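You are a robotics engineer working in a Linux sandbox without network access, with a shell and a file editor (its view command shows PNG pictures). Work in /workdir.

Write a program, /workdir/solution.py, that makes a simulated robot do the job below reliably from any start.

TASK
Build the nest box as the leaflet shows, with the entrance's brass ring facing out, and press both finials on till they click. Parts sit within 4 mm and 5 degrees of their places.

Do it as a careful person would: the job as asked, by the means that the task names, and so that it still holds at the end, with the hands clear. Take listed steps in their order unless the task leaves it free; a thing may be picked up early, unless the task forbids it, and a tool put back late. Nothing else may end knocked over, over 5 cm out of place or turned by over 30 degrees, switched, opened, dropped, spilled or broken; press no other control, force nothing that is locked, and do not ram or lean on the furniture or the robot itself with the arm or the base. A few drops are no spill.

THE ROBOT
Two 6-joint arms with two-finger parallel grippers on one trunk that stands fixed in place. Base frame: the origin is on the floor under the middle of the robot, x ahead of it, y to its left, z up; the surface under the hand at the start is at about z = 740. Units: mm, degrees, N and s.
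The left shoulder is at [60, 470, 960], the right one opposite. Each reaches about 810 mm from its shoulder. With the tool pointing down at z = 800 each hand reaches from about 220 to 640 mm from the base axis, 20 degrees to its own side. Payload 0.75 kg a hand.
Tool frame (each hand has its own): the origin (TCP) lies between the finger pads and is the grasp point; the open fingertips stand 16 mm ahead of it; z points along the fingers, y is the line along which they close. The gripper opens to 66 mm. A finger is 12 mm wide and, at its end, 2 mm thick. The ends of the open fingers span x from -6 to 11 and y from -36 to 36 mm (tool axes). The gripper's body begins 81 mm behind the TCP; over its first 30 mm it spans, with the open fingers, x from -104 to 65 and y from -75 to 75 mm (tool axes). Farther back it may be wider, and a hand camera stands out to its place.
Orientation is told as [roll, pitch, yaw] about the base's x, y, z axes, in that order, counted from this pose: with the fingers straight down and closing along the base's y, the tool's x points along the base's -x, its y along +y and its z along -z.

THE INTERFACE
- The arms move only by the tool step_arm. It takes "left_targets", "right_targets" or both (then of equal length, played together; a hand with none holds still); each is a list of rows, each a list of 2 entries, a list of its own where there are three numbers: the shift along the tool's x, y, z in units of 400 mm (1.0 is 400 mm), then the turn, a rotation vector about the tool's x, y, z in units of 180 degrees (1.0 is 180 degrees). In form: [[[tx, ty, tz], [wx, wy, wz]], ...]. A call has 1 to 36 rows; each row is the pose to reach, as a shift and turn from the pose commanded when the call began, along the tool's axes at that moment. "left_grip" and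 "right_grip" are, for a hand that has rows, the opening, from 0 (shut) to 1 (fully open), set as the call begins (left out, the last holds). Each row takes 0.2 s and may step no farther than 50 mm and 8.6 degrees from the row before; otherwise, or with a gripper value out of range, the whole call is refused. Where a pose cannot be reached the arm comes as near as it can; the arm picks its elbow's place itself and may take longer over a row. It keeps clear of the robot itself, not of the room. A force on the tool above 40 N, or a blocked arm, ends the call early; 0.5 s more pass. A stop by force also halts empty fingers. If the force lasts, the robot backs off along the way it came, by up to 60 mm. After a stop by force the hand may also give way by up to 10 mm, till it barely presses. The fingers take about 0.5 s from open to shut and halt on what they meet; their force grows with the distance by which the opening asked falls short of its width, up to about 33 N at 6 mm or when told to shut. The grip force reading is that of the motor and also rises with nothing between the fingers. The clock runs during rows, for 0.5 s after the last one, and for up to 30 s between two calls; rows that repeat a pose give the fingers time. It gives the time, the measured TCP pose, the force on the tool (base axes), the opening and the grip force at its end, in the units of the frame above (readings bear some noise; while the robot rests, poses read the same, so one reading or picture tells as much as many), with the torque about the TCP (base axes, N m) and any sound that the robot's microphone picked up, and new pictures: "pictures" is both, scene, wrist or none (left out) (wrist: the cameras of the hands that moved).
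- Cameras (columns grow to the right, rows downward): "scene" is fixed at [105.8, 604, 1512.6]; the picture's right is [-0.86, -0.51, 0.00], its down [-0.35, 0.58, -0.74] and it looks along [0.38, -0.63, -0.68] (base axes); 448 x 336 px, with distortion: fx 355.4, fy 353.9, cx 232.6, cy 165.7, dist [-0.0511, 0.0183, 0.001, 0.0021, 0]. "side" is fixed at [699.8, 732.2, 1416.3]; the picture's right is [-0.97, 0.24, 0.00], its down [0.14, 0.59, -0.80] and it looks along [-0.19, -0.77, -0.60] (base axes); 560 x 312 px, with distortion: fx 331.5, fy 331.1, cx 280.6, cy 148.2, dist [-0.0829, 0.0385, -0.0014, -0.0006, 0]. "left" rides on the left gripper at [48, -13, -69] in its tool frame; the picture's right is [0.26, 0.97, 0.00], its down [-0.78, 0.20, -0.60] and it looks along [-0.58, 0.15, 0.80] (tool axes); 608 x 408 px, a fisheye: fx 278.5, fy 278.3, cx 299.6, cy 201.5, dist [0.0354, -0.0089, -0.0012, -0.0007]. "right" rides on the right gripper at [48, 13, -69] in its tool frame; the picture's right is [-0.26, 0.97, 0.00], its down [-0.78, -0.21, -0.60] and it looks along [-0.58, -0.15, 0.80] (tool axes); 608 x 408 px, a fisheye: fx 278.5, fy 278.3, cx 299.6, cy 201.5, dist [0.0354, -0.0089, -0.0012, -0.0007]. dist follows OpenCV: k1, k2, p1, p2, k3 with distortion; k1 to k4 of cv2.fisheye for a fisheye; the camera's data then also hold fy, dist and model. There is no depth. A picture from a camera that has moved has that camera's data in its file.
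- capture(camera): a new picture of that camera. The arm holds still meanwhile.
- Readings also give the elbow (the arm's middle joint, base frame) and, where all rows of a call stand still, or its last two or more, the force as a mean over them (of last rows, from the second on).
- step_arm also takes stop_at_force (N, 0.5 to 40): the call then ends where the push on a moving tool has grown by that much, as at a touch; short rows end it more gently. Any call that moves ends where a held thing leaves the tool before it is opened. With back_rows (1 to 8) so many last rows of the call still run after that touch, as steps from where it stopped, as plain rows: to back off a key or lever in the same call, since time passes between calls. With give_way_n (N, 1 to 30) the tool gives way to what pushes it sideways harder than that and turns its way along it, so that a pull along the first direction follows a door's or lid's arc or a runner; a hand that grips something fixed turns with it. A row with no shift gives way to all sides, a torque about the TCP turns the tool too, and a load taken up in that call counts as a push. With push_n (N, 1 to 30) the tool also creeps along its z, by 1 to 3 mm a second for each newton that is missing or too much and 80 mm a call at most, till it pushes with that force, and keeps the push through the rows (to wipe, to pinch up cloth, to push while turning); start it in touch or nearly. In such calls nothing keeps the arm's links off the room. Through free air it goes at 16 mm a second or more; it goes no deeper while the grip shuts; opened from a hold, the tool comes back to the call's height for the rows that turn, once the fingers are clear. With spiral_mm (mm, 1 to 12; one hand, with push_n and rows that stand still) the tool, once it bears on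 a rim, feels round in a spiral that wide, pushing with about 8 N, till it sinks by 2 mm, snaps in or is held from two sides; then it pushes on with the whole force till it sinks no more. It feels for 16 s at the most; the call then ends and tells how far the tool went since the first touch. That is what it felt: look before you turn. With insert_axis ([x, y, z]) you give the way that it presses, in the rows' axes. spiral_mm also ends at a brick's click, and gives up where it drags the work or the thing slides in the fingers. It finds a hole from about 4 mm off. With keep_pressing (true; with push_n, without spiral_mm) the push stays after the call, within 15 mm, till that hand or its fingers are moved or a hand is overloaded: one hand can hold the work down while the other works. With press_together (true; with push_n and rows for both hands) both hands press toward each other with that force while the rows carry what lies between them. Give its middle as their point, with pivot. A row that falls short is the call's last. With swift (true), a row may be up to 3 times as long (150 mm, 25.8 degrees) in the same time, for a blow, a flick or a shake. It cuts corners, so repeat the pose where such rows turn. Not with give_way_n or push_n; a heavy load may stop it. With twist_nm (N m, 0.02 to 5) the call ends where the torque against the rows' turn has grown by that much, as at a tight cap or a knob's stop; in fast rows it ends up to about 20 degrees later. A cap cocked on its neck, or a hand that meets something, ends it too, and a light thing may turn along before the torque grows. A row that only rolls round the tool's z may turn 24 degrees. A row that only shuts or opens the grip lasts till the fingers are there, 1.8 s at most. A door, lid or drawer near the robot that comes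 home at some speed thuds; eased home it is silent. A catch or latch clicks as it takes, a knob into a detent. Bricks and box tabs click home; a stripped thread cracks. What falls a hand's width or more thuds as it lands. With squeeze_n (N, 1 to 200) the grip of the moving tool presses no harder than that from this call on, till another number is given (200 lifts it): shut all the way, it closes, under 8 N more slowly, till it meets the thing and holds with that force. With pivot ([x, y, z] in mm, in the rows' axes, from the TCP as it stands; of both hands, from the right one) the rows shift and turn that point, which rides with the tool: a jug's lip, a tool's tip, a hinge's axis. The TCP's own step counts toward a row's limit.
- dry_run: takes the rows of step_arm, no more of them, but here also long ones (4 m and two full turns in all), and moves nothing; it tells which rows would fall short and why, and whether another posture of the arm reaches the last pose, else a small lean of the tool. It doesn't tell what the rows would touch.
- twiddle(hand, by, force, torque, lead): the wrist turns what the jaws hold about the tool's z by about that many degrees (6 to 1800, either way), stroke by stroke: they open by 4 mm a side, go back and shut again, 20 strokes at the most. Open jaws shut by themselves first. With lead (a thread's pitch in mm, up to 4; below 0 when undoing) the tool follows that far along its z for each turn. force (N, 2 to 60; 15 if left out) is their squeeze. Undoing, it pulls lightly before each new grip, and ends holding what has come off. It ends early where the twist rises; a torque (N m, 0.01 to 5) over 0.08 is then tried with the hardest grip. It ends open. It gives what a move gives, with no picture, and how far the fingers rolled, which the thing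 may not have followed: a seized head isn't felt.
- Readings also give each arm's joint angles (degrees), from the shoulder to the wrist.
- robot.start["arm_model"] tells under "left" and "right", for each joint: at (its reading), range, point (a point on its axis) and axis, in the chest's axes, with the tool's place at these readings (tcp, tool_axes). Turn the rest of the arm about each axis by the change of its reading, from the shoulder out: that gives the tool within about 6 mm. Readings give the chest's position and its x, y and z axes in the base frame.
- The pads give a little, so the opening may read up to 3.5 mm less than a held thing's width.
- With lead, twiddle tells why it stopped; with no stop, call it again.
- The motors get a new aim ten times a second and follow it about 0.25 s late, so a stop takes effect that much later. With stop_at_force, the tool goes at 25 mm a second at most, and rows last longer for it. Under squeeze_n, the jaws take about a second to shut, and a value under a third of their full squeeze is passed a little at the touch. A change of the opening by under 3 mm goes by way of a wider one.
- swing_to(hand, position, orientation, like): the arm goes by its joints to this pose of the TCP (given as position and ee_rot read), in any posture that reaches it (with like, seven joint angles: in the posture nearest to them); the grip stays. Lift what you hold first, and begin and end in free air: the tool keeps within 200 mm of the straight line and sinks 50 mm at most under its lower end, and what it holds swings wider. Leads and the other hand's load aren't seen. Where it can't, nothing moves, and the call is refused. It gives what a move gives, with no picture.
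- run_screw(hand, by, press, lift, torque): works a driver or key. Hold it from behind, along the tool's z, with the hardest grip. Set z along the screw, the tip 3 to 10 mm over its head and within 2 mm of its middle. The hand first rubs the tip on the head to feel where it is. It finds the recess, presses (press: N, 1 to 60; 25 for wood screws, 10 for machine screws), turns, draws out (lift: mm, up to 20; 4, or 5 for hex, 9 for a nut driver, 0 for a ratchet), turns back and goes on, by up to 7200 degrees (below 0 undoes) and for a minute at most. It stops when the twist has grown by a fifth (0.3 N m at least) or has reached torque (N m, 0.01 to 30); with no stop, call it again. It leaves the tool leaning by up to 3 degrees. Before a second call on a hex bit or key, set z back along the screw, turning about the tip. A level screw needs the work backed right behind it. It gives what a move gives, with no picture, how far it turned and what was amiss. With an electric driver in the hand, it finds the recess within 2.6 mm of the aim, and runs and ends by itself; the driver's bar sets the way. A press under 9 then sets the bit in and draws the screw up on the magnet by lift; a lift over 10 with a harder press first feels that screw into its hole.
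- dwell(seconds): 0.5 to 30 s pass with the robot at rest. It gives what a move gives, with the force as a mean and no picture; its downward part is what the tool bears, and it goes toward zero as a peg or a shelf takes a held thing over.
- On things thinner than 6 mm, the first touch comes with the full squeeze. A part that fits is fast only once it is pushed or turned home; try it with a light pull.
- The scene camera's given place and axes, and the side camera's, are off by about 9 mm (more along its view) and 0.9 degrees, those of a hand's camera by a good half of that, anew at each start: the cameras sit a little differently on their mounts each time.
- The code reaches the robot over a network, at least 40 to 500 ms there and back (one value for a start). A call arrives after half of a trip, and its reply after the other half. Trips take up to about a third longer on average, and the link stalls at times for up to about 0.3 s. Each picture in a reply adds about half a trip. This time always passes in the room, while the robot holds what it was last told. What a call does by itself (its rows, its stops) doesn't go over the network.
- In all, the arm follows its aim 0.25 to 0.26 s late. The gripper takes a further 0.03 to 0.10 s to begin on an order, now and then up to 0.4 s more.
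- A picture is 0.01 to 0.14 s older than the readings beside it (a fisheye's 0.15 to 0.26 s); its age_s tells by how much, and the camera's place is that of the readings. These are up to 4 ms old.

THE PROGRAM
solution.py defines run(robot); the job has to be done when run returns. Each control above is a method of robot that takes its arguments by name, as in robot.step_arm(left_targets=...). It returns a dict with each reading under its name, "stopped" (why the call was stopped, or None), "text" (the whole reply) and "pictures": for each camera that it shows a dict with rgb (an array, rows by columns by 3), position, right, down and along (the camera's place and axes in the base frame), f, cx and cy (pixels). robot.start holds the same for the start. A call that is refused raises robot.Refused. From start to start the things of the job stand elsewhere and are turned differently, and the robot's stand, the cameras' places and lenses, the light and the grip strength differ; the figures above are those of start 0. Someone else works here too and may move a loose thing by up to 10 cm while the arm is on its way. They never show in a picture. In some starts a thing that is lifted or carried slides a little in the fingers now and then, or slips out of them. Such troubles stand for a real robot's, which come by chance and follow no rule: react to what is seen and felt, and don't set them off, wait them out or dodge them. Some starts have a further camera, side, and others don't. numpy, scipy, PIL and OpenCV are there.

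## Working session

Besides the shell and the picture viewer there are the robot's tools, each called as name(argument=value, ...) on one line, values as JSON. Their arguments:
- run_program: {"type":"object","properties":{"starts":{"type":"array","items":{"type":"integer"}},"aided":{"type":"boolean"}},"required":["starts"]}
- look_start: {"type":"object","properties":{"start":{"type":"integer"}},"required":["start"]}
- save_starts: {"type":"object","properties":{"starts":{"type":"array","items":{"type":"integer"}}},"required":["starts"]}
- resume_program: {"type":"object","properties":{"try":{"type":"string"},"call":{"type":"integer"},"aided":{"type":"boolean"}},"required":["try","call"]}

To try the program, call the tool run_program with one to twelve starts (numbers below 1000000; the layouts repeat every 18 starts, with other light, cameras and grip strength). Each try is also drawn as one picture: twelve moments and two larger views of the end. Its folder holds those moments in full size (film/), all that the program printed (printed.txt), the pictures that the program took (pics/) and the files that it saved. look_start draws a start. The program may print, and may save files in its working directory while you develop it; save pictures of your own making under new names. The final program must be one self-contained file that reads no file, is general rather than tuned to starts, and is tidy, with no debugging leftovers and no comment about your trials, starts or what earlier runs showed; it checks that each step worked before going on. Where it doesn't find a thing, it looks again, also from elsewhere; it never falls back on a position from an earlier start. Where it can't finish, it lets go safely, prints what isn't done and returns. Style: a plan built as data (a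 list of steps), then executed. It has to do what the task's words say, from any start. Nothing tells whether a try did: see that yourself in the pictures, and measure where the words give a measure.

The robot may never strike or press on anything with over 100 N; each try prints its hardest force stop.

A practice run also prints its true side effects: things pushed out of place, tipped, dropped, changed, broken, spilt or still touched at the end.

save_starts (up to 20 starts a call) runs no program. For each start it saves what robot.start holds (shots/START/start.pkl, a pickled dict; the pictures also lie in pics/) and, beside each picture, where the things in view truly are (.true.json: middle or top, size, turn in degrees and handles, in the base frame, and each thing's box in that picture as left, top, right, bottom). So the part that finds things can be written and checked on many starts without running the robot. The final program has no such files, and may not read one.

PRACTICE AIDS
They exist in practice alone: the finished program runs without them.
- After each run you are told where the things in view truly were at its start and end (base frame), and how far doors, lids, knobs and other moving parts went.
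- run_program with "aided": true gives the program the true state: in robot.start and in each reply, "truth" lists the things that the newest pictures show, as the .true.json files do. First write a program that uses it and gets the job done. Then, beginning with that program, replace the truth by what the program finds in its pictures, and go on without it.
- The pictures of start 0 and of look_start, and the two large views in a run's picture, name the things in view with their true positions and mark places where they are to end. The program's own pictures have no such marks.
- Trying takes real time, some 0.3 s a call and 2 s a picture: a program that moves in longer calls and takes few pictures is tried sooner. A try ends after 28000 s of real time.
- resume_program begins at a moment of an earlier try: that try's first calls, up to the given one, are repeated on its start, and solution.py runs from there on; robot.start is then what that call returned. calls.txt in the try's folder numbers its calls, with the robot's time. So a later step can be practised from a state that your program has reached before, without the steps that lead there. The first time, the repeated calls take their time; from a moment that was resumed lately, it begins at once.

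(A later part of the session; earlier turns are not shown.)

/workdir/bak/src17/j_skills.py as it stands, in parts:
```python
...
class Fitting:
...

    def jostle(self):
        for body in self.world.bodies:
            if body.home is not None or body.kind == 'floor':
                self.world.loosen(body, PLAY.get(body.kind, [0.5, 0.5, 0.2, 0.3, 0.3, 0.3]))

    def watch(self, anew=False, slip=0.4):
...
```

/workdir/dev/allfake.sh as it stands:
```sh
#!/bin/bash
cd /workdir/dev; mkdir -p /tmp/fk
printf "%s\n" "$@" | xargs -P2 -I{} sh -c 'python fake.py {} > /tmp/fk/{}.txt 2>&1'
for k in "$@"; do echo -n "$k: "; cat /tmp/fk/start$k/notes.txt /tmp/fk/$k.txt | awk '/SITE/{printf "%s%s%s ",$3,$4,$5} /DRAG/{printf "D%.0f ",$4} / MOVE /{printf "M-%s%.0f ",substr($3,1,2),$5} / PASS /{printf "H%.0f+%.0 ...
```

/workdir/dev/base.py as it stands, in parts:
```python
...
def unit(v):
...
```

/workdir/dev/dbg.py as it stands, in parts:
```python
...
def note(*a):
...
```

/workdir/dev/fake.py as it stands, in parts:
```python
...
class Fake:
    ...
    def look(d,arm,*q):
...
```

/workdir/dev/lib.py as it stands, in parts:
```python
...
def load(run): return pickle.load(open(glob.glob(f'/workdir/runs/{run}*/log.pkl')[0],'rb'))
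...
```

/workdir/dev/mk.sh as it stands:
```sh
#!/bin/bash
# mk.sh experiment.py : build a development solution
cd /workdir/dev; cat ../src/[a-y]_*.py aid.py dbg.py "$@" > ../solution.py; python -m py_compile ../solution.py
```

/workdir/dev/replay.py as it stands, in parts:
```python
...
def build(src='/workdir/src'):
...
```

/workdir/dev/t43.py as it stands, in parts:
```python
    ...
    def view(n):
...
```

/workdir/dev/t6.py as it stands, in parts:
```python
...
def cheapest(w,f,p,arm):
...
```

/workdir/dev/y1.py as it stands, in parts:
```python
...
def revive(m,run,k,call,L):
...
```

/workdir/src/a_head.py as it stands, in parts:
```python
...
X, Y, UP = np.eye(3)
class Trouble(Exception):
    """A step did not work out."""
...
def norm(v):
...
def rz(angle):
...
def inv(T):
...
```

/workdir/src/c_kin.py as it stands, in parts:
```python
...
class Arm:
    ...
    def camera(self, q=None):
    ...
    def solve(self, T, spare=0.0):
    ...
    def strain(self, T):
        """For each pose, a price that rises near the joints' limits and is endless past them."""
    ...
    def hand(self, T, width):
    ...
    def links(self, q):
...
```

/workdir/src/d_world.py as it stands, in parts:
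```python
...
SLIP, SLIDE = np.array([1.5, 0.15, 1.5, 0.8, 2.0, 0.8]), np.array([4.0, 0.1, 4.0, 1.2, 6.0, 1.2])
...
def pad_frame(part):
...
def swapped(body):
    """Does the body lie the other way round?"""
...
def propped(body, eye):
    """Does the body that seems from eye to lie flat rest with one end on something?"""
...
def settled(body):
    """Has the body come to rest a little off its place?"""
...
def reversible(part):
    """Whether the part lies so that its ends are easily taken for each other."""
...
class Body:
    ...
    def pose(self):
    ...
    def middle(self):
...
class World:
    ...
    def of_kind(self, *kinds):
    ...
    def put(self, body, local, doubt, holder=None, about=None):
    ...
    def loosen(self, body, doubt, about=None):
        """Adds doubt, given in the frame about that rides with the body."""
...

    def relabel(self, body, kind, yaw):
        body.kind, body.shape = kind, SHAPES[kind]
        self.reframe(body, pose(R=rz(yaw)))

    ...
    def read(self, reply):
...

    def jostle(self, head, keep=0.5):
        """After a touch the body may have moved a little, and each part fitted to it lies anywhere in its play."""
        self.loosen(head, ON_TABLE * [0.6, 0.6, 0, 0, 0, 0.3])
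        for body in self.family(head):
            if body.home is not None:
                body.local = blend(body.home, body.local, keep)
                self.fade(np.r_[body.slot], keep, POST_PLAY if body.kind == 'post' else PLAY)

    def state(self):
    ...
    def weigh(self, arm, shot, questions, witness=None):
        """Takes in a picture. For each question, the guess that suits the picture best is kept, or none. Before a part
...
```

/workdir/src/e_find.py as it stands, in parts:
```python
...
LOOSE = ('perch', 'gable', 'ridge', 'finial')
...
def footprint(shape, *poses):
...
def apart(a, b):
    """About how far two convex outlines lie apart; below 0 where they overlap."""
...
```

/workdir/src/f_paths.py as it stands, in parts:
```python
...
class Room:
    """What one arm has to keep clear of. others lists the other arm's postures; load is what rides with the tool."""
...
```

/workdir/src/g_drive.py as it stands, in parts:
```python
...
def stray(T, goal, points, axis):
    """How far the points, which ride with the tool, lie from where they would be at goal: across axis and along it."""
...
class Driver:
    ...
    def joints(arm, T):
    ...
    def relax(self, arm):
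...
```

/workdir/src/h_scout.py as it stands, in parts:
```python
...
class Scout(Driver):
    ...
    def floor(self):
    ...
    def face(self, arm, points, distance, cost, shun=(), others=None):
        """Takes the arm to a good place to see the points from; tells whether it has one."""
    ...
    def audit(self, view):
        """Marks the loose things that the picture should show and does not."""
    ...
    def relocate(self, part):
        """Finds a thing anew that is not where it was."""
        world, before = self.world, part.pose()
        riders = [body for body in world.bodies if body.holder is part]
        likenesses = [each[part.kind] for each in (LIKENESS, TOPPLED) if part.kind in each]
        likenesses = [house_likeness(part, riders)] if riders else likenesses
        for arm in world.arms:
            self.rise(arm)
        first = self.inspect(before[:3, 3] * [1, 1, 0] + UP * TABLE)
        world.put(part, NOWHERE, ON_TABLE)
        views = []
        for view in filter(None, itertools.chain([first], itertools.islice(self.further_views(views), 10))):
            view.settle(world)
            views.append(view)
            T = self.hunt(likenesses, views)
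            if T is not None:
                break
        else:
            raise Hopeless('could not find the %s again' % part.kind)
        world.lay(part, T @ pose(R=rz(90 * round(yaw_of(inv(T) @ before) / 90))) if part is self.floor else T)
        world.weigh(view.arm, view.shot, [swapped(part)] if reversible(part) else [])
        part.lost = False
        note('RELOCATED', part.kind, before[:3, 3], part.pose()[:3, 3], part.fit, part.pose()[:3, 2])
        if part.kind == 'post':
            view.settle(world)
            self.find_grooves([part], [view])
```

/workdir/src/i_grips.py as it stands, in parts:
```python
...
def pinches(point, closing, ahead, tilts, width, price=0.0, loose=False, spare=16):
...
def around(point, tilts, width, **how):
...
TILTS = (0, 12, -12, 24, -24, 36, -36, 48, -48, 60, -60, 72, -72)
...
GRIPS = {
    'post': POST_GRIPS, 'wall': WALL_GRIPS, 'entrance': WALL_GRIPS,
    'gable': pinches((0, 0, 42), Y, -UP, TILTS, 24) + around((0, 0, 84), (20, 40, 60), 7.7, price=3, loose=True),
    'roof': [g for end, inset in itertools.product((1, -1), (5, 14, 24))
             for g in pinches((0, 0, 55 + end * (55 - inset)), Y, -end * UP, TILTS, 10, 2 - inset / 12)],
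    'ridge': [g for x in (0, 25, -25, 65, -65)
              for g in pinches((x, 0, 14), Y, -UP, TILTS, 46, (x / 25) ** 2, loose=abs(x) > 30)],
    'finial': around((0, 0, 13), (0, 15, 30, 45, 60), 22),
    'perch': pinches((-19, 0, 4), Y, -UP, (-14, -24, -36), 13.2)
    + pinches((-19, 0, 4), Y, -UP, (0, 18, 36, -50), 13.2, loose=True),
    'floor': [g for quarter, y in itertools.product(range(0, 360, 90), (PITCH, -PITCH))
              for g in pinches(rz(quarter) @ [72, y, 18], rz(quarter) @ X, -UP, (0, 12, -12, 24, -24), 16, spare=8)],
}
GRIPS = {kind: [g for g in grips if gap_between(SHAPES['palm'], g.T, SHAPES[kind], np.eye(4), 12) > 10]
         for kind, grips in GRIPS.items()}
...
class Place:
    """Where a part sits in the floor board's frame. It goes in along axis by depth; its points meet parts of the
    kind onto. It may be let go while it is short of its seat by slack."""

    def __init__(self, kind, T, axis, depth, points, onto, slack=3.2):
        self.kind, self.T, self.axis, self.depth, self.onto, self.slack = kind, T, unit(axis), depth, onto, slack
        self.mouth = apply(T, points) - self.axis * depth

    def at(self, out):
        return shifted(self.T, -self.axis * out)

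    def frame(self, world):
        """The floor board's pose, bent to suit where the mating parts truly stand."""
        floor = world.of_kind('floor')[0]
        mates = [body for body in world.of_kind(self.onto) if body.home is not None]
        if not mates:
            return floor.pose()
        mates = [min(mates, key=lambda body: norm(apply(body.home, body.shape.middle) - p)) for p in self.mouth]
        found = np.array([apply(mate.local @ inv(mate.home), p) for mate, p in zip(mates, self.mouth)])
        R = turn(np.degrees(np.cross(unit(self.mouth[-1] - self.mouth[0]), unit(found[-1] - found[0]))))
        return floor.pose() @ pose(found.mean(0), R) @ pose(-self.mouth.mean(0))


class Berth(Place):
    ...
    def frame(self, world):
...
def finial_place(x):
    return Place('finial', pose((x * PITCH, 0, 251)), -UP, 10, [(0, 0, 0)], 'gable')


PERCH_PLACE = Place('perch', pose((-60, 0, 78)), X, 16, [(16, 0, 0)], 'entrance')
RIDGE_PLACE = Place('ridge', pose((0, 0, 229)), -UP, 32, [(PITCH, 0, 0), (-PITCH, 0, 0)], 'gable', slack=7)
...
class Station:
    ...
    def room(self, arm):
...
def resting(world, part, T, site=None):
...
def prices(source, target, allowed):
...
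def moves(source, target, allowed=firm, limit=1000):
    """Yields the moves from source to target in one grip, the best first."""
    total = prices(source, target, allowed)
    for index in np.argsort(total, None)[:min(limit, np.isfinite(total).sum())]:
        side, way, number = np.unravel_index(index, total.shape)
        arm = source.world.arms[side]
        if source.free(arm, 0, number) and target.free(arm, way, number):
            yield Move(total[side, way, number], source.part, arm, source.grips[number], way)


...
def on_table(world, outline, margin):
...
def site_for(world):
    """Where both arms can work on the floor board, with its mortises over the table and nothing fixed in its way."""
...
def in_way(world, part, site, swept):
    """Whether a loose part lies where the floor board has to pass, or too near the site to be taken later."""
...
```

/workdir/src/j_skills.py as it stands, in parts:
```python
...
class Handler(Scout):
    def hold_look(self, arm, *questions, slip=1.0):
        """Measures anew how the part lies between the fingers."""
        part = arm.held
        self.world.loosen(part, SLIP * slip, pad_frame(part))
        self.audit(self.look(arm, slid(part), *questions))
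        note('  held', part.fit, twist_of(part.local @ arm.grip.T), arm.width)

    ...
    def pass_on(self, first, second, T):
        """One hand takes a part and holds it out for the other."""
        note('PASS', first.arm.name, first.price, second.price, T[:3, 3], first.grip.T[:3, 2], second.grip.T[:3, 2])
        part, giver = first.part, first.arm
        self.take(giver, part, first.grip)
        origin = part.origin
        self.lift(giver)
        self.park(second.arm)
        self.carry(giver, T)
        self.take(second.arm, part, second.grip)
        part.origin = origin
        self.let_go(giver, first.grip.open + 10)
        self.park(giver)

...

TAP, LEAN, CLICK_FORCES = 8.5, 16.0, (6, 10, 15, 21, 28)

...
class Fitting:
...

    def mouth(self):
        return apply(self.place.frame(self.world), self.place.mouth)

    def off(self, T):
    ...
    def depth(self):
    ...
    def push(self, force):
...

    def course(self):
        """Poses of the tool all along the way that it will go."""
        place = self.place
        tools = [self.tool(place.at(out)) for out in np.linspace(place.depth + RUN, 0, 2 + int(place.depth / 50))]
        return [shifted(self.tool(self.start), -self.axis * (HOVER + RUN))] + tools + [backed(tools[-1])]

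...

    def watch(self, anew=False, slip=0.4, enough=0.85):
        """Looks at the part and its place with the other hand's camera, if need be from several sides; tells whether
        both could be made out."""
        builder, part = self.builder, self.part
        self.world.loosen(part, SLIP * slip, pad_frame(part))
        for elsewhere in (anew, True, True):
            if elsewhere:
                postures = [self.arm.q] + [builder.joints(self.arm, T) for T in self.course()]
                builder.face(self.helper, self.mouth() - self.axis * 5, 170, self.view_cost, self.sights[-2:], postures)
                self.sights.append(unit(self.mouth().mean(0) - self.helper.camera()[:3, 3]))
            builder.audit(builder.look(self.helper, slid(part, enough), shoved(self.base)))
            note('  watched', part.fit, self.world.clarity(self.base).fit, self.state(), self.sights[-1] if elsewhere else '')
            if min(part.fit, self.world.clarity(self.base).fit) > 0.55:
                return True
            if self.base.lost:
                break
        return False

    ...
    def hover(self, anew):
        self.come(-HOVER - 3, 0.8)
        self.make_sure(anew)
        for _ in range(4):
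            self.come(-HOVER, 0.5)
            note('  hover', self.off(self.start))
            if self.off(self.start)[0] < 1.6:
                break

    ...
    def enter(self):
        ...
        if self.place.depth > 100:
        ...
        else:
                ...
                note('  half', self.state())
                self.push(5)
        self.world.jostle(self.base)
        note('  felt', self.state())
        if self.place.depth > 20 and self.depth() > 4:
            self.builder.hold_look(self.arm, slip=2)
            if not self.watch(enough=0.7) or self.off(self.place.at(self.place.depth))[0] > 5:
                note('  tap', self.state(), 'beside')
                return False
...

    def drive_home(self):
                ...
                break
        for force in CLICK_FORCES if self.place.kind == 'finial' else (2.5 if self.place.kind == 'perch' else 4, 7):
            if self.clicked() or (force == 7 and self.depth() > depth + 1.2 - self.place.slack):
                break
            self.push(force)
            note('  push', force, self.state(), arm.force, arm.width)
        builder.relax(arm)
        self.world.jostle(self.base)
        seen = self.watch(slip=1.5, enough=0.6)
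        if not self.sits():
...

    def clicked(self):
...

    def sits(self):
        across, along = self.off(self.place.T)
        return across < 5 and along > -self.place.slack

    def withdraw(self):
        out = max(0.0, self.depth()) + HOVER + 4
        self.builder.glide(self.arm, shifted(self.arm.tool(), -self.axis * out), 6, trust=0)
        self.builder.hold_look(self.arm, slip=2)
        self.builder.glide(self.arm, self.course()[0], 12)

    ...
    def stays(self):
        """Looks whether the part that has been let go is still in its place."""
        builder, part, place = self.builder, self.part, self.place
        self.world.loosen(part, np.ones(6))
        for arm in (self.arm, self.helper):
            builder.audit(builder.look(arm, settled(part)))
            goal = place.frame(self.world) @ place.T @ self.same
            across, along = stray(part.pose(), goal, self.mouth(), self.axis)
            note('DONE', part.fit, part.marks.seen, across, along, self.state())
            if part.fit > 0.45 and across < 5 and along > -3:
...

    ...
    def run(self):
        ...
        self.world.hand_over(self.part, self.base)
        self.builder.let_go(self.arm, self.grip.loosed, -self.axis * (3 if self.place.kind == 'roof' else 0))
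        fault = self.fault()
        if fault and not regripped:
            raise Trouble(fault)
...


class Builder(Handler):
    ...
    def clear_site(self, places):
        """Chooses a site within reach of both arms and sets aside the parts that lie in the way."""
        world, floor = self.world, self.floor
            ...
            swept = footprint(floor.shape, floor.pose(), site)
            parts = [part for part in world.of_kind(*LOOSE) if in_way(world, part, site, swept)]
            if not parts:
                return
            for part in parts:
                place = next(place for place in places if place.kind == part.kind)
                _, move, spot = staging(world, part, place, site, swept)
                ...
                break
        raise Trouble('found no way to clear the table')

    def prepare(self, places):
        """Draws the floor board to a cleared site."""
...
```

```bash
cd /workdir && cat > dev/ed.py <<'E'
def sub(f,a,b,n=1):
    f='/workdir/src/'+f; s=open(f).read(); assert s.count(a)==n,(f,a,s.count(a)); open(f,'w').write(s.replace(a,b))
E
cd dev && python - <<'E'
from ed import sub
# slip doubt
sub('d_world.py','''    def relabel(self, body, kind, yaw):''','''    def let_slip(self, part, share):
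        """Adds doubt about how the part lies between the fingers. The perch is too short to be levered round."""
        self.loosen(part, SLIP * share * np.repeat([1, 0.25 if part.kind == 'perch' else 1], 3), pad_frame(part))

    def relabel(self, body, kind, yaw):''')
sub('j_skills.py','self.world.loosen(part, SLIP * slip, pad_frame(part))','self.world.let_slip(part, slip)',2)
sub('d_world.py','''    def jostle(self, head, keep=0.5):''','''    def jostle(self, head, keep=0.5, slide=0.6):''')
sub('d_world.py','ON_TABLE * [0.6, 0.6, 0, 0, 0, 0.3])','slide * np.array([1, 1, 0, 0, 0, 0.5]))')
# places
sub('i_grips.py','''    kind onto. It may be let go while it is short of its seat by slack."""

    def __init__(self, kind, T, axis, depth, points, onto, slack=3.2):
        self.kind, self.T, self.axis, self.depth, self.onto, self.slack = kind, T, unit(axis), depth, onto, slack
''','''    kind onto. It is pressed home with the forces, and may be let go while it is short of its seat by slack."""

    def __init__(self, kind, T, axis, depth, points, onto, forces=(4, 7), slack=3.2):
        self.kind, self.T, self.axis, self.depth, self.onto = kind, T, unit(axis), depth, onto
        self.forces, self.slack, self.level = forces, slack, axis[2] == 0
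''')
sub('i_grips.py',"-UP, 10, [(0, 0, 0)], 'gable')","-UP, 10, [(0, 0, 0)], 'gable', (6, 10, 15, 21, 28))")
sub('i_grips.py',"[(16, 0, 0)], 'entrance')","[(16, 0, 0)], 'entrance', (2.5, 3.5))")
sub('j_skills.py','TAP, LEAN, CLICK_FORCES = 8.5, 16.0, (6, 10, 15, 21, 28)','TAP, LEAN = 8.5, 16.0')
sub('j_skills.py','''        for force in CLICK_FORCES if self.place.kind == 'finial' else (2.5 if self.place.kind == 'perch' else 4, 7):
            if self.clicked() or (force == 7 and self.depth() > depth + 1.2 - self.place.slack):
                break
            self.push(force)
            note('  push', force, self.state(), arm.force, arm.width)
        builder.relax(arm)
        self.world.jostle(self.base)
''','''        for force in self.place.forces:
            if self.clicked():
                break
            self.push(force)
            note('  push', force, self.state(), arm.force, arm.width)
            if self.place.kind != 'finial' and self.depth() > depth + 1.2 - self.place.slack:
                break
        builder.relax(arm)
        self.jostle()
''')
sub('j_skills.py','''    def course(self):''','''    def jostle(self):
        """A level push or pull may have taken the whole house along."""
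        self.world.jostle(self.base, slide=2.5 if self.place.level else 0.6)

    def course(self):''')
sub('j_skills.py','''                self.push(5)
        self.world.jostle(self.base)
        note('  felt', self.state())
        if self.place.depth > 20 and self.depth() > 4:
            self.builder.hold_look(self.arm, slip=2)
            if not self.watch(enough=0.7) or self.off(self.place.at(self.place.depth))[0] > 5:
''','''                self.push(3 if self.place.level else 5)
        self.jostle()
        note('  felt', self.state())
        if (self.place.level or self.place.depth > 20) and self.depth() > 4:
            self.builder.hold_look(self.arm, slip=2)
            if not self.watch(enough=0.7) or not self.in_line(self.place.at(self.place.depth)):
''')
sub('j_skills.py','''    def sits(self):
        across, along = self.off(self.place.T)
        return across < 5 and along > -self.place.slack
''','''    def in_line(self, T):
        """The perch may be well off its line and yet in its hole, since it lifts the wall."""
        return self.off(T)[0] < (11 if self.place.level else 5)

    def sits(self):
        return self.in_line(self.place.T) and self.off(self.place.T)[1] > -self.place.slack
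''')
sub('j_skills.py','''-self.axis * out), 6, trust=0)
''','''-self.axis * out), 6, trust=0)
        self.jostle()
''')
sub('j_skills.py','self.off(self.start)[0] < 1.6:','self.off(self.start)[0] < (1.1 if self.place.level else 1.6):')
# watch / stays
sub('j_skills.py','''    def watch(self, anew=False''','''    def change_view(self, postures=None):
        self.builder.face(self.helper, self.mouth() - self.axis * 5, 170, self.view_cost, self.sights[-2:], postures)
        self.sights.append(unit(self.mouth().mean(0) - self.helper.camera()[:3, 3]))

    def watch(self, anew=False''')
sub('j_skills.py','''                postures = [self.arm.q] + [builder.joints(self.arm, T) for T in self.course()]
                builder.face(self.helper, self.mouth() - self.axis * 5, 170, self.view_cost, self.sights[-2:], postures)
                self.sights.append(unit(self.mouth().mean(0) - self.helper.camera()[:3, 3]))
''','''                self.change_view([self.arm.q] + [builder.joints(self.arm, T) for T in self.course()])
''')
sub('j_skills.py','''        """Looks whether the part that has been let go is still in its place."""
        builder, part, place = self.builder, self.part, self.place
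        self.world.loosen(part, np.ones(6))
        for arm in (self.arm, self.helper):
            builder.audit(builder.look(arm, settled(part)))
            goal = place.frame(self.world) @ place.T @ self.same
            across, along = stray(part.pose(), goal, self.mouth(), self.axis)
''','''        """Looks whether the part that has been let go is still in its place, where it is free only along the axis."""
        builder, part = self.builder, self.part
        play = np.append(0.7 + 2 * np.abs(self.axis @ self.goal()[:3, :3]), np.full(3, 60 / part.shape.radius))
        about = pose(R=np.eye(3)) if part.kind == 'post' else pose(part.shape.middle)
        for number, arm in enumerate((self.arm, self.helper, self.helper)):
            if number == 2:
                self.change_view()
            self.world.put(part, inv(self.base.pose()) @ self.goal(), play, self.base, about)
            builder.audit(builder.look(arm, settled(part)))
            across, along = stray(part.pose(), self.goal(), self.mouth(), self.axis)
''')
sub('j_skills.py',"pose(R=np.eye(3)) if part.kind","None if part.kind")
sub('j_skills.py','''    def mouth(self):''','''    def goal(self):
        return self.place.frame(self.world) @ self.place.T @ self.same

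    def mouth(self):''')
sub('j_skills.py','''== 'roof' else 0))
        fault''','''== 'roof' else 0))
        self.jostle()
        fault''')
# ridge grips
sub('i_grips.py','''    'ridge': [g for x in (0, 25, -25, 65, -65)
              for g in pinches((x, 0, 14), Y, -UP, TILTS, 46, (x / 25) ** 2, loose=abs(x) > 30)],''',
'''    'ridge': [g for x, z in itertools.product((0, 20, -20, 40, -40, 65, -65), (10.5, 13))
              for g in pinches((x, 0, z), Y, -UP, TILTS, 46, (x / 22) ** 2 + (z - 10.5) / 2, loose=abs(x) > 30)],''')
sub('h_scout.py','''        world.weigh(view.arm, view.shot, [swapped(part)] if reversible(part) else [])
''','''        questions = [swapped(part)] if reversible(part) else []
        if part.kind in ('ridge', 'post'):
            questions.append(propped(part, view.arm.camera()[:3, 3]))
        world.weigh(view.arm, view.shot, questions)
''')
E
grep -n "vantage" -A32 ../src/f_paths.py | head -40; cat fake.py
```

```text
111:def vantage(world, arm, points, distance, cost, shun, others):
112-    """Joint angles from which the arm's camera sees the points well. cost rates the direction of view; shun lists
113-    directions to avoid, and others the other arm's postures."""
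114-    points = np.atleast_2d(points)
115-    centre, eye = points.mean(0), arm.mount()[:3, 3]
116-    straight = math.degrees(math.atan2(*(centre - arm.shoulder)[1::-1]))
117-    ray = unit([-0.36, 0.1 * -arm.side, 1.0])
118-    options = []
119-    for heading, tilt, roll in itertools.product(range(-80, 81, 20), range(-15, 76, 15), (0, 150, -150, 75, -75)):
120-        R = aim((0, 0, 0), straight + heading, tilt, roll)[:3, :3]
121-        if all(R @ ray @ old < 0.94 for old in shun):
122-            far = np.array([1.0, 1.3, 1.7, 2.3])
123-            tools = np.array([pose(centre - R @ (eye + ray * distance * k), R) for k in far])
124-            prices = 30 * (far - 1) + arm.strain(tools) + cost(R @ ray)
125-            options += [(price + travel_length(q - arm.q) / 60, q)
126-                        for price, q in zip(prices, arm.solve_all(tools)) if price < math.inf]
127-    room, best = Room(world, arm, others=others), (math.inf, None)
128-    for price, q in sorted(options, key=lambda option: option[0])[:400]:
129-        if price > best[0]:
130-            break
131-        if room.gap_at(q, OPEN, 25.0, 24.0) > 24:
132-            hidden = world.hidden(arm, points, arm.camera(q))
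133-            best = min(best, (price + 120 * hidden.mean(), q), key=lambda option: option[0])
134-    return best[1]
from lib import *
import lib, shutil
class Fake:
    """kinematics only; pictures are blank"""
    class Refused(Exception): pass
    def __init__(s,k):
        s.start=pickle.load(open(f'/workdir/shots/{k}/start.pkl','rb')); s.w=World(s.start); s.t=0
        s.cmd={a.name:a.read_pose(s.start) for a in s.w.arms}; s.width={a.name:66. for a in s.w.arms}; s.pics=0
    def reply(s):
        from scipy.spatial.transform import Rotation as Rot
        r=dict(time=s.t,stopped=None,text='',pictures={})
        for a in s.w.arms:
            T=s.cmd[a.name]; q=a.solve_plain(T); n=a.name
            r.update({n+'_position':T[:3,3].tolist(),n+'_ee_rot':Rot.from_matrix(T[:3,:3]@DOWN).as_euler('xyz',degrees=True).tolist(),n+'_joint angles':np.insert(q,2,0).tolist(),n+'_gripper_width':s.width[n],n+'_force':[0,0,0],n+'_finger_force':0})
        return r
    def step_arm(s,**kw):
        for n in s.cmd:
            if n+'_targets' in kw:
                B=s.cmd[n]; assert 1<=len(kw[n+'_targets'])<=36
                for t,w in kw[n+'_targets']:
                    T=B@pose(np.array(t)*400,turn(np.array(w)*180)); d=twist_of(inv(s.cmd[n])@T); assert norm(d[:3])<50 and norm(d[3:])<8.6; s.cmd[n]=T; s.t+=.2
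                if n+'_grip' in kw: s.width[n]=kw[n+'_grip']*66 or s.want
        s.t+=.8; return s.reply()
def setup(k,F):
    g={}; exec(compile(open('/workdir/solution.py').read(),'solution.py','exec'),g); g['FRICTION']*=0; g['STIFFNESS']*=1e4
    def look(d,arm,*q):
        F.pics+=1
        for b in d.world.bodies: b.marks=g["Marks"](1.,100,50.,50.)
        return True
    B=g['Builder']; B.look=look; B.audit=lambda *a:None; co=B.close_on
    def close_on(d,arm,part,grip,there=True): F.want=grip.width-1; co(d,arm,part,grip,there)
    B.close_on=close_on
    def survey(d):
        w=d.world; f=f'/workdir/dev/found{k}.pkl'; ts=truth_scene(pickle.load(open('/workdir/dev/truths.pkl','rb'))[k]); rnd=np.random.default_rng(int(os.environ.get('SEED',0)))
        x=[T for kind,T in ts if kind=='post rack'][0][0,3]-222; w.table=np.array([[x,-560],[x+600,-560],[x+600,650],[x,650]],np.float32)
        if os.path.exists(f): ts=[t for t in ts if t[0]!='finial']+[t for t in pickle.load(open(f,'rb')) if t[0] in('finial','leaflet')]
        off=rnd.normal(size=3)*[5,5,0]*(os.environ.get('SEED','0')!='0'); w.table=w.table+off[:2].astype(np.float32)
        for kind,T in ts: w.add(kind,shifted(T,off),ON_TABLE)
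        for p in w.of_kind('post'): w.hand_over(p,w.of_kind('post rack')[0])
        f=d.floor; f.local=pose(f.local[:3,3],rz((yaw_of(f.local)+45)%90-45))
        if len(w.of_kind('finial'))<2: del g['PLAN'][-2]
        for a in w.arms: d.park(a)
    g['PLAN'][0]=('survey',survey); return g
if __name__=='__main__':
    k=int(sys.argv[1]); D='/tmp/fk/start%d'%k; shutil.rmtree(D,True); os.makedirs(D); os.chdir(D); F=Fake(k)
    setup(k,F)['run'](F); print('pics',F.pics)
```

```bash
cd /workdir/dev && cat > y6.py <<'E'
from y1 import *
m=build(); P=m.pinches; X,Y,UP=m.X,m.Y,m.UP; base=dict(m.GRIPS)
extra={'perch':{'tilt':P((-19,0,4),Y,-UP,(50,62,-62),13.2),'narrow':P((-15,0,4),Y,-UP,m.TILTS,13.2,spare=8),'ends':P((-9,0,4),X,-UP,m.TILTS,50,spare=12),'high':P((-15,0,7),Y,-UP,m.TILTS,13.2)},
 'finial':{'tilt':m.around((0,0,13),(70,),22),'narrow':m.around((0,0,13),(0,15,30,45,60),22,spare=8),'head':m.around((0,0,23),(0,15,30,45,60,70),23)},
 'ridge':{'narrow':[g for x in (0,40,-40,78,-78) for g in P((x,0,11),Y,-UP,m.TILTS,46,spare=8)]},'gable':{}}
def paw(w,part):
    o=m.footprint(part.shape,part.pose()); n=0; c=part.middle()
    others=[m.footprint(b.shape,b.pose()) for b in w.bodies if b is not part]; g0=min(m.apart(o,x) for x in others)
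    for a in range(0,360,30):
        way=m.rz(a)@X
        if min(m.apart(o+k*way[:2],x) for x in others for k in (20,45))<min(g0,10) or not m.on_table(w,o+45*way[:2],15): continue
        p=c*[1,1,0]+UP*(m.TABLE+11)+way*(((o-c[:2])@way[:2]).min()-12)
        for arm in w.arms:
            Ts=np.array([m.pose(p)@g.T for g in m.around((0,0,0),(0,20,40,60),0)]); s=arm.strain(Ts); room=m.Room(w,arm,[part])
            if any(room.gap(arm.hand(T,0)[:2],2)>.8 and room.gap(arm.hand(T,0)[2:]+arm.links(arm.solve(T)),9,8)>=8 for T in Ts[s<30]): n+=1; break
    return n
for key,run,k,i,T,gap,n in pickle.load(open('/tmp/bad.pkl','rb')):
    d=revive(m,run,k,0,[('start',{},pickle.load(open(f'/workdir/runs/{run}/start.pkl','rb')))]); w=d.world; part=w.bodies[i]; part.local=T
    def ok(): s=m.resting(w,part,T); return m.cheapest(s,s,m.anyhow,4000) is not None
    out=['base']*ok()
    for name,g in extra[part.kind].items():
        m.GRIPS[part.kind]=g; out+=[name]*ok()
    m.GRIPS.update(base)
    for b in w.of_kind(*m.LOOSE):
        if b is not part and b.holder is None and m.norm(b.middle()-part.middle())<200: L=b.local; b.local=m.NOWHERE; out+=['-'+b.kind]*ok(); b.local=L
    if k=='k0': out+=['later']*int(m.apart(m.footprint(part.shape,T),m.footprint(d.floor.shape,d.floor.pose(),m.site_for(w)))>=12)
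    print(run[-3:],k,part.kind,(part.middle()-d.floor.middle())[:2].round(),round(float(gap)),*out,'' if out else 'PAW %d'%paw(w,part))
E
time python y6.py
```

```text
100 k0 perch [-121. -160.] 11 narrow ends -finial later 
100 k0 perch [-108.  -99.] 10 narrow ends high -finial later 
100 k15 finial [ -17. -146.] 36 base narrow head 
100 k15 finial [ -55. -140.] 33 base narrow head 
100 k15 finial [ -64. -144.] 37 base narrow head 
100 k15 finial [ -94. -126.] 22 base narrow head 
100 k15 finial [ -49. -138.] 31 base narrow head 
100 k15 finial [ -61. -121.] 14 base narrow head 
100 k15 finial [ -61. -142.] 35 base narrow head 
101 k9 perch [ -46. -121.] 36 ends 
101 k9 perch [  29. -105.] 13 PAW 0
101 k9 perch [   9. -113.] 21 ends 
102 k0 perch [-26. 143.] 14 later 
102 k0 perch [-165.  168.] 27 ends later 
102 k0 perch [-161.  151.] 24 ends later 
102 k0 perch [-161.  146.] 26 ends later 
102 k0 perch [-169.  174.] 31 ends later 
102 k0 perch [-168.  178.] 30 ends later 
102 k0 perch [-167.  199.] 29 ends later 
102 k0 perch [-62. 142.] 15 later 
102 k0 perch [-154.  190.] 16 later 
102 k0 perch [-158.  167.] 20 ends later 
102 k0 perch [-158.  153.] 20 ends later 
103 k0 finial [-241.  147.] 24 base narrow head -perch later 
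103 k0 finial [-118.   90.] 40 base narrow head -perch 
103 k0 finial [-100.  117.] 21 base narrow head -perch 
103 k0 perch [-198.  108.] 14 PAW 1
103 k0 perch [-116.   89.] 11 narrow ends high -finial 
103 k14 ridge [-131. -265.] 90 PAW 1
103 k14 ridge [-136. -208.] 32 PAW 1
104 k9 perch [  13. -137.] 47 ends 
104 k9 perch [ -40. -121.] 36 ends 
104 k9 perch [  32. -107.] 17 ends 
104 k9 perch [  59. -134.] 37 ends 
104 k10 gable [203. -76.] 25 PAW 1
104 k14 ridge [236. 454.] 148 PAW 7
104 k14 ridge [234. 479.] 159 PAW 6
105 k15 finial [ -87. -145.] 39 base narrow head 
105 k15 finial [ -79. -145.] 38 base narrow head 
105 k15 finial [  -5. -170.] 59 base narrow head 
105 k15 finial [ -81. -153.] 47 base narrow head 
106 k9 perch [-67. -99.] 13 PAW 2
106 k9 perch [  16. -135.] 46 ends 
106 k9 perch [ -88. -120.] 40 ends 
106 k9 perch [ -40. -132.] 47 ends 
t90 k0 perch [-144. -132.] 11 narrow ends -ridge later 
t90 k14 ridge [  48. -144.] 16 PAW 4
t90 k15 finial [ 373. -380.] 15 head 
t99 k15 finial [ -63. -152.] 47 base narrow head -finial 
t99 k15 finial [ -27. -165.] 56 base narrow head -finial 
t99 k15 finial [ -45. -143.] 36 base narrow head -finial 
t99 k15 finial [-110. -142.] 43 base narrow head -finial 
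real	0m17.008s
user	0m16.594s
sys	0m0.372s
```

```bash
cd /workdir/dev && python - <<'E'
from ed import sub
sub('i_grips.py','''    """Yields the moves from source to target in one grip, the best first."""
    total = prices(source, target, allowed)
    for index in np.argsort(total, None)[:min(limit, np.isfinite(total).sum())]:
        side, way, number = np.unravel_index(index, total.shape)
        arm = source.world.arms[side]
''','''    """Yields the moves from source to target in one grip, the best first; at most limit of them are tested."""
    total = prices(source, target, allowed)
    order = np.argsort(total, None)[:np.isfinite(total).sum()]
    for side, way, number in np.transpose(np.unravel_index(order, total.shape)).tolist():
        arm = source.world.arms[side]
        limit -= source.known.get((arm, 0, number), True)
        if limit < 0:
            return
''')
sub('i_grips.py','''    'finial': around((0, 0, 13), (0, 15, 30, 45, 60), 22),
''','''    'finial': around((0, 0, 13), (0, 15, 30, 45, 60), 22) + around((0, 0, 22), (35, 70), 23, price=4, loose=True),
''')
sub('i_grips.py','''(0, 18, 36, -50), 13.2, loose=True),
''','''(0, 18, 36, -50), 13.2, loose=True)
    + pinches((-15, 0, 4), Y, -UP, TILTS, 13.2, 5, loose=True, spare=8)
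    + pinches((-9, 0, 4), X, -UP, TILTS, 50, 6, loose=True, spare=12),
''')
sub('j_skills.py','''        """Chooses a site within reach of both arms and sets aside the parts that lie in the way."""''','''        """Chooses a site within reach of both arms and sets aside the parts in the way, as far as they can be got at."""''')
sub('j_skills.py','''            parts = [part for part in world.of_kind(*LOOSE) if in_way(world, part, site, swept)]
            if not parts:
                return
            for part in parts:
''','''            for part in [part for part in world.of_kind(*LOOSE) if in_way(world, part, site, swept)]:
''')
sub('j_skills.py','''            else:
                break
        raise Trouble('found no way to clear the table')''','''            else:
                return
        raise Trouble('found no way to clear the table')''')
sub('j_skills.py',"Chooses a site within reach of both arms and sets aside the parts in the way, as far as they can be got at.","Chooses a site within reach of both arms and sets aside those parts in the way that can be got at.")
E
./mk.sh && time ./allfake.sh 0 1 2 3 4 5 7 8 10 12 13 16 | sed 's/<[0-9]* TROUBLE a finial was not heard to click> //g'
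```

```text
0: [375.35.] M-pe0 D1 pL2 pL0 pL1 pL2 wL8 wL6 wL0 eL0 pR1 gR2 M-ga4 gR1 rR0 H1+3 H4+4 fR2 fR1 t 986 cpu 14 pics 128
1: [365.45.] M-pe0 M-ri0 M-fi1 D0 pL1 pL0 pL0 pL0 wL4 wL2 wL0 eL0 pR2 M-ga0 gR2 M-ga5 gR1 rR0 H1+3 rL2 fL1 fR1 t 1083 cpu 28 pics 138
2: [365.45.] M-pe0 D1 pL1 pL0 pL0 pL1 wL5 wL2 wL0 eL0 pR2 M-ga0 gR1 gR1 rR0 H1+3 H4+4 fR2 fR5 t 1023 cpu 17 pics 128
3: [365.45.] M-ga1 M-pe2 M-ri1 M-fi0 M-fi0 D0 pL1 pL0 pL0 pL0 wL5 wL2 wL0 eL0 pL0 gR1 M-ga5 gR1 rR0 H1+3 rL2 fL1 fR1 t 1152 cpu 26 pics 142
4: [425.45.] M-pe0 D0 pL3 pL0 pL1 pL2 wL12 <108 TROUBLE found no way to take the wall to its place> <110 TROUBLE found no way to take the wall to its place> <110 TROUBLE found no way to take the wall to its place> <110 TROUBLE found no way to take the wall to its place> <110 TROUBLE found no way to take the wall to its place> <110 TROUBLE found no way to take the wall to its place> t 303 cpu 19 pics 38
5: [365.45.] M-ga2 M-pe0 M-ri3 M-fi5 M-fi0 D0 pL1 pL0 pL0 pL0 wL5 wL2 wL0 eL0 pL0 gR1 M-ga5 gR1 rR0 H1+3 rL2 fR2 fR1 t 1150 cpu 27 pics 142
7: [365.45.] M-ga0 M-pe0 M-fi1 M-fi0 D1 pL1 pL0 pL0 pL1 wL5 wL2 wL0 eL0 pR2 gR2 gR1 rR0 H1+3 H16+2 fL1 fL0 t 1059 cpu 23 pics 136
8: [375.45.] M-pe1 M-fi0 M-fi0 D4 pL2 pL0 pL0 pL2 wL8 wL5 wL0 eL0 pR2 M-ga2 gR2 M-ga5 gR1 rR0 H1+3 H4+4 fL1 fR1 t 1137 cpu 32 pics 140
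10: [360.35.] M-pe0 D0 pL1 pL0 pL0 pL1 wL6 wL2 wL0 eL0 pR1 gR2 gR1 rR0 H1+3 H4+4 fR2 fR1 t 986 cpu 13 pics 124
12: [365.45.] M-pe1 M-fi0 D0 pL1 pL0 pL0 pL1 wL5 wL2 wL0 eL0 pL0 M-ga0 gR1 M-ga5 gR1 rR0 H1+3 H3+4 fL1 fR1 t 1099 cpu 25 pics 136
13: [365.30.] M-ga0 M-pe0 M-fi0 D0 pL2 pL0 pL0 pL0 wL6 wL3 wL0 eL0 pL0 gR1 gR1 rR0 H1+3 H4+4 fL1 fR1 t 1075 cpu 21 pics 132
16: [365.30.] M-pe0 M-ri2 D0 pL2 pL0 pL0 pL0 wL6 wL3 wL0 eL0 pL0 gR4 gR2 rR0 H1+3 rL2 fR2 fR1 t 1043 cpu 15 pics 126
real	2m12.449s
user	4m12.201s
sys	0m8.832s
```

```bash
cd /workdir && for d in runs/01[5-9]* runs/02[0-4]*; do [ -f $d/notes.txt ] && awk -v d=$(basename $d) 'BEGIN{split(d,a,"start")} /SITE/{s=$3 $4} /FIT wall/{w=w" "$4} / PASS /{if(!e)w=w" H"} /FIT entr/{e=1} END{if(s!="")print a[2]%18,a[2],s,w}' $d/notes.txt; done | sort -n | awk '{gsub(/\[|\]/,"",$3)} $3+0>=380' | paste -sd'|' | fold -w 200; cd dev; sed -i "s/first.grip.T\[:3, 2\], second.grip.T\[:3, 2\])/*[apply(m.grip.T, PAD) for m in (first, second)])/" ../src/j_skills.py; ./mk.sh; ./allfake.sh 0 7 >/dev/null; grep -h PASS /tmp/fk/start[07]/notes.txt
```

```text
0 0 390.30.|4 40 425.45. 9.8 12.2 0.6|4 76 425.45. 9.6 12.3 0.6|4 94 430.45. H 11.8 13.7 0.6|9 45 385.-10. H H 10.8 1.1|9 45 385.-10. H H 10.8 1.1|9 63 385.-10. H H 10.8 1.0|9 81 385.-10. H H 10.6 1.1
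|9 99 385.-10. H H 10.3 1.1|9 99 385.-10. H H H 10.9 1.0|13 49 380.30.
248 PASS right 1.25 2.59 [ 370.   55. 1060.] [ 0.  0. 86.] [ 0.  0. 14.]
272 PASS right 4.41 3.57 [ 370.    0. 1049.] [20.   0.  10.5] [-20.   0.  13.]
273 PASS right 1.25 2.59 [ 370.   55. 1060.] [ 0.  0. 86.] [ 0.  0. 14.]
298 PASS right 15.78 2.48 [ 300.    0. 1049.] [-65.    0.   10.5] [ 0.  0. 13.]
```

```bash
cd /workdir && sed -n 60,141p src/c_kin.py | grep -n "def strain" -A22; grep -n "LOWEST" src/*.py | head -3; cat > dev/y7.py <<'E'
from y1 import *
m=build(); ims=[]
for run,k in [a.split(':') for a in sys.argv[1:]]:
    d=revive(m,run,k,0,[('start',{},pickle.load(open(f'/workdir/runs/{run}/start.pkl','rb')))]); w=d.world
    im=np.full((420,720,3),255,np.uint8); px=lambda o:np.c_[360-o[:,1]*.55,500-o[:,0]*.55].astype(np.int32)
    cv2.polylines(im,[px(w.table)],True,(0,160,0))
    for b in w.bodies: o=px(m.footprint(b.shape,b.pose())); cv2.polylines(im,[o],True,(0,0,0)); cv2.putText(im,b.kind[:3],tuple(o.mean(0).astype(int)),0,.35,(0,0,200))
    s=m.site_for(w); cv2.polylines(im,[px(m.footprint(d.floor.shape,s))],True,(255,0,0)); cv2.putText(im,f'{run} {s[:2,3]} edge {w.table[:,0].min()}',(5,15),0,.5,(0,0,0)); ims.append(im)
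cv2.imwrite('/workdir/v/m1.png',np.hstack(ims))
E
cd dev; python y7.py 023_start94:k0 024_start99:k0
```

```text
44:    def strain(self, T):
45-        """For each pose, a price that rises near the joints' limits and is endless past them."""
46-        q = self.solve_all(T)
47-        room = np.minimum(q - LOWEST, HIGHEST - q)
48-        price = (1 - room / [20, 10, 28, 25, 18, 25]).clip(0) ** 2 @ [10, 10, 10, 10, 6, 10] + np.abs(q[..., 3]) / 90
49-        return np.where((room > 2).all(-1) & (self.outreach(q) > 100), price, np.inf)
50-
51-    def rates(self, q, about):
52-        """How a degree of each joint shifts the point about and turns the tool, in the base's axes."""
53-        places, axes, _ = self.chain(q + self.offsets(q))
54-        return np.vstack([np.radians(np.cross(axes, about - places)).T, axes.T])
55-
56-    def sway(self, size):
57-        """How the tool's twist in the base frame follows from the state."""
58-        J = np.zeros((6, size))
59-        own = J[:, self.slot]
60-        own[:, BASE], own[:, ZERO] = adjoint(pose(self.shoulder)), self.rates(self.q, np.zeros(3))
61-        own[:, SAG], own[:, WOBBLE] = own[:, ZERO] @ self.loads(self.q), adjoint(self.tool())
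62-        return J
63-
64-    def hand(self, T, width):
65-        return [(SHAPES['finger+'], T @ pose((0, width / 2, 0))), (SHAPES['finger-'], T @ pose((0, -width / 2, 0))),
66-                (SHAPES['palm'], T)]
src/c_kin.py:4:LOWEST = np.array([-170.0, -95.0, 36.0, -165.0, 16.0, -168.0])
src/c_kin.py:96:        return q if ((q >= LOWEST + spare) & (q <= HIGHEST - spare)).all() else None
src/c_kin.py:106:        room = np.minimum(q - LOWEST, HIGHEST - q)
```

View /workdir/v/m1.png

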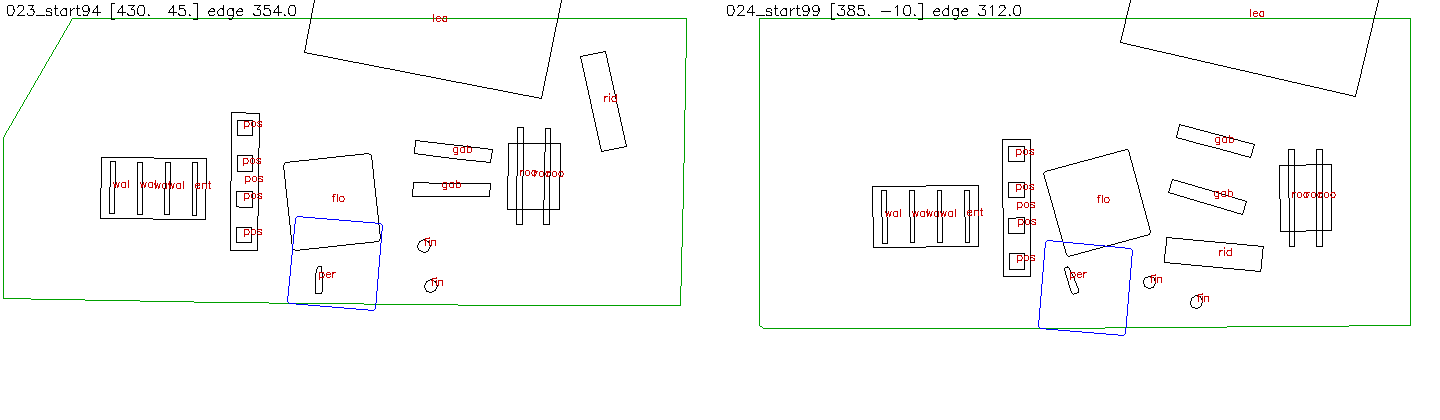

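```bash
cd /workdir && cp -r src bak/src24 && ls src dev bak && wc -l src/* && cat dev/allfake.sh dev/mk.sh dev/sum.sh
```

```text
bak:
final22.py
src17
src18
src19
src20
src21
src22
src23
src24

dev:
a1.py
a2.py
a3.py
a4.py
a5.py
aid.py
allfake.sh
b3.pkl
b3b.pkl
base.py
bundle.py
c1.py
c2.py
c3.py
c4.py
c5.py
c6.py
c7.py
c8.py
cams3.pkl
dbg.py
drop.py
e1.py
e10.py
e2.py
e3.py
e4.py
e5.py
e6.py
e7.py
e8.py
e9.py
ed.py
expl.py
f1.py
f2.py
f3.py
fake.py
final.py
fit0.py
found0.pkl
found1.pkl
found10.pkl
found12.pkl
found13.pkl
found16.pkl
found2.pkl
found3.pkl
found4.pkl
found5.pkl
found7.pkl
found8.pkl
kin0.py
lib.py
looks.py
meas.py
mk.sh
mont.py
off.py
perch.py
pshapes.py
r.py
replay.py
res.py
shape.py
sum.sh
t1.py
t10.py
t11.py
t12.py
t13.py
t14.py
t15.py
t16.py
t17.py
t18.py
t19.py
t2.py
t20.py
t21.py
t22.py
t23.py
t24.py
t25.py
t26.py
t27.py
t28.py
t29.py
t3.py
t30.py
t31.py
t32.py
t33.py
t34.py
t35.py
t36.py
t37.py
t38.py
t39.py
t4.py
t40.py
t41.py
t42.py
t43.py
t44.py
t5.py
t6.py
t7.py
t8.py
t9.py
tri.py
truths.pkl
x1.py
y1.py
y2.py
y3.py
y4.py
y5.py
y6.py
y7.py

src:
a_head.py
b_shape.py
c_kin.py
d_world.py
e_find.py
f_paths.py
g_drive.py
h_scout.py
i_grips.py
j_skills.py
k_plan.py
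   112 src/a_head.py
   224 src/b_shape.py
   141 src/c_kin.py
   504 src/d_world.py
   211 src/e_find.py
   134 src/f_paths.py
   139 src/g_drive.py
   273 src/h_scout.py
   313 src/i_grips.py
   554 src/j_skills.py
    51 src/k_plan.py
  2656 total
#!/bin/bash
cd /workdir/dev; mkdir -p /tmp/fk
printf "%s\n" "$@" | xargs -P2 -I{} sh -c 'python fake.py {} > /tmp/fk/{}.txt 2>&1'
for k in "$@"; do echo -n "$k: "; cat /tmp/fk/start$k/notes.txt /tmp/fk/$k.txt | awk '/SITE/{printf "%s%s%s ",$3,$4,$5} /DRAG/{printf "D%.0f ",$4} / MOVE /{printf "M-%s%.0f ",substr($3,1,2),$5} / PASS /{printf "H%.0f+%.0f ",$4,$5} /FIT/{printf "%s%s%.0f ",substr($3,1,1),toupper(substr($5,1,1)),$4} /KEPT last/{printf "t %.0f ",$5} /^real/{printf "cpu %s ",$4} /^pics/{printf "%s",$0} /TROUBLE|^FAILED/{printf "<%s> ",substr($0,1,60)} END{print ""}'; done
#!/bin/bash
# mk.sh experiment.py : build a development solution
cd /workdir/dev; cat ../src/[a-y]_*.py aid.py dbg.py "$@" > ../solution.py; python -m py_compile ../solution.py
#!/bin/bash
# one line per run: taps per part, and anything odd
for d in /workdir/runs/$1*; do echo -n "== $(basename $d): "; awk '/ FIT /{printf " %s%s%.0f",substr($3,1,2),toupper(substr($5,1,1)),$4} / PASS /{printf " H%.0f+%.0f",$4,$5} / MOVE /{printf " M-%s",substr($3,1,2)} / DRAG /{printf " D"} /  tap /{printf "%s",($NF=="IN")?"":"."} /  seated .*False/{printf "?"} / DONE /{if($3<0.5||$5>3||$6<-2)printf "[%s %s %s %s]",$1,$3,$5,$6} /snap/{printf "*";next} /RELOCATED/{printf " <%s reloc %s>",$1,$3} /TROUBLE|Error|Trouble|  ! /{printf " <%s>",substr($0,1,90)} /KEPT last/{printf " | call %s t %s\n",$1,$5}' $d/notes.txt; done
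```

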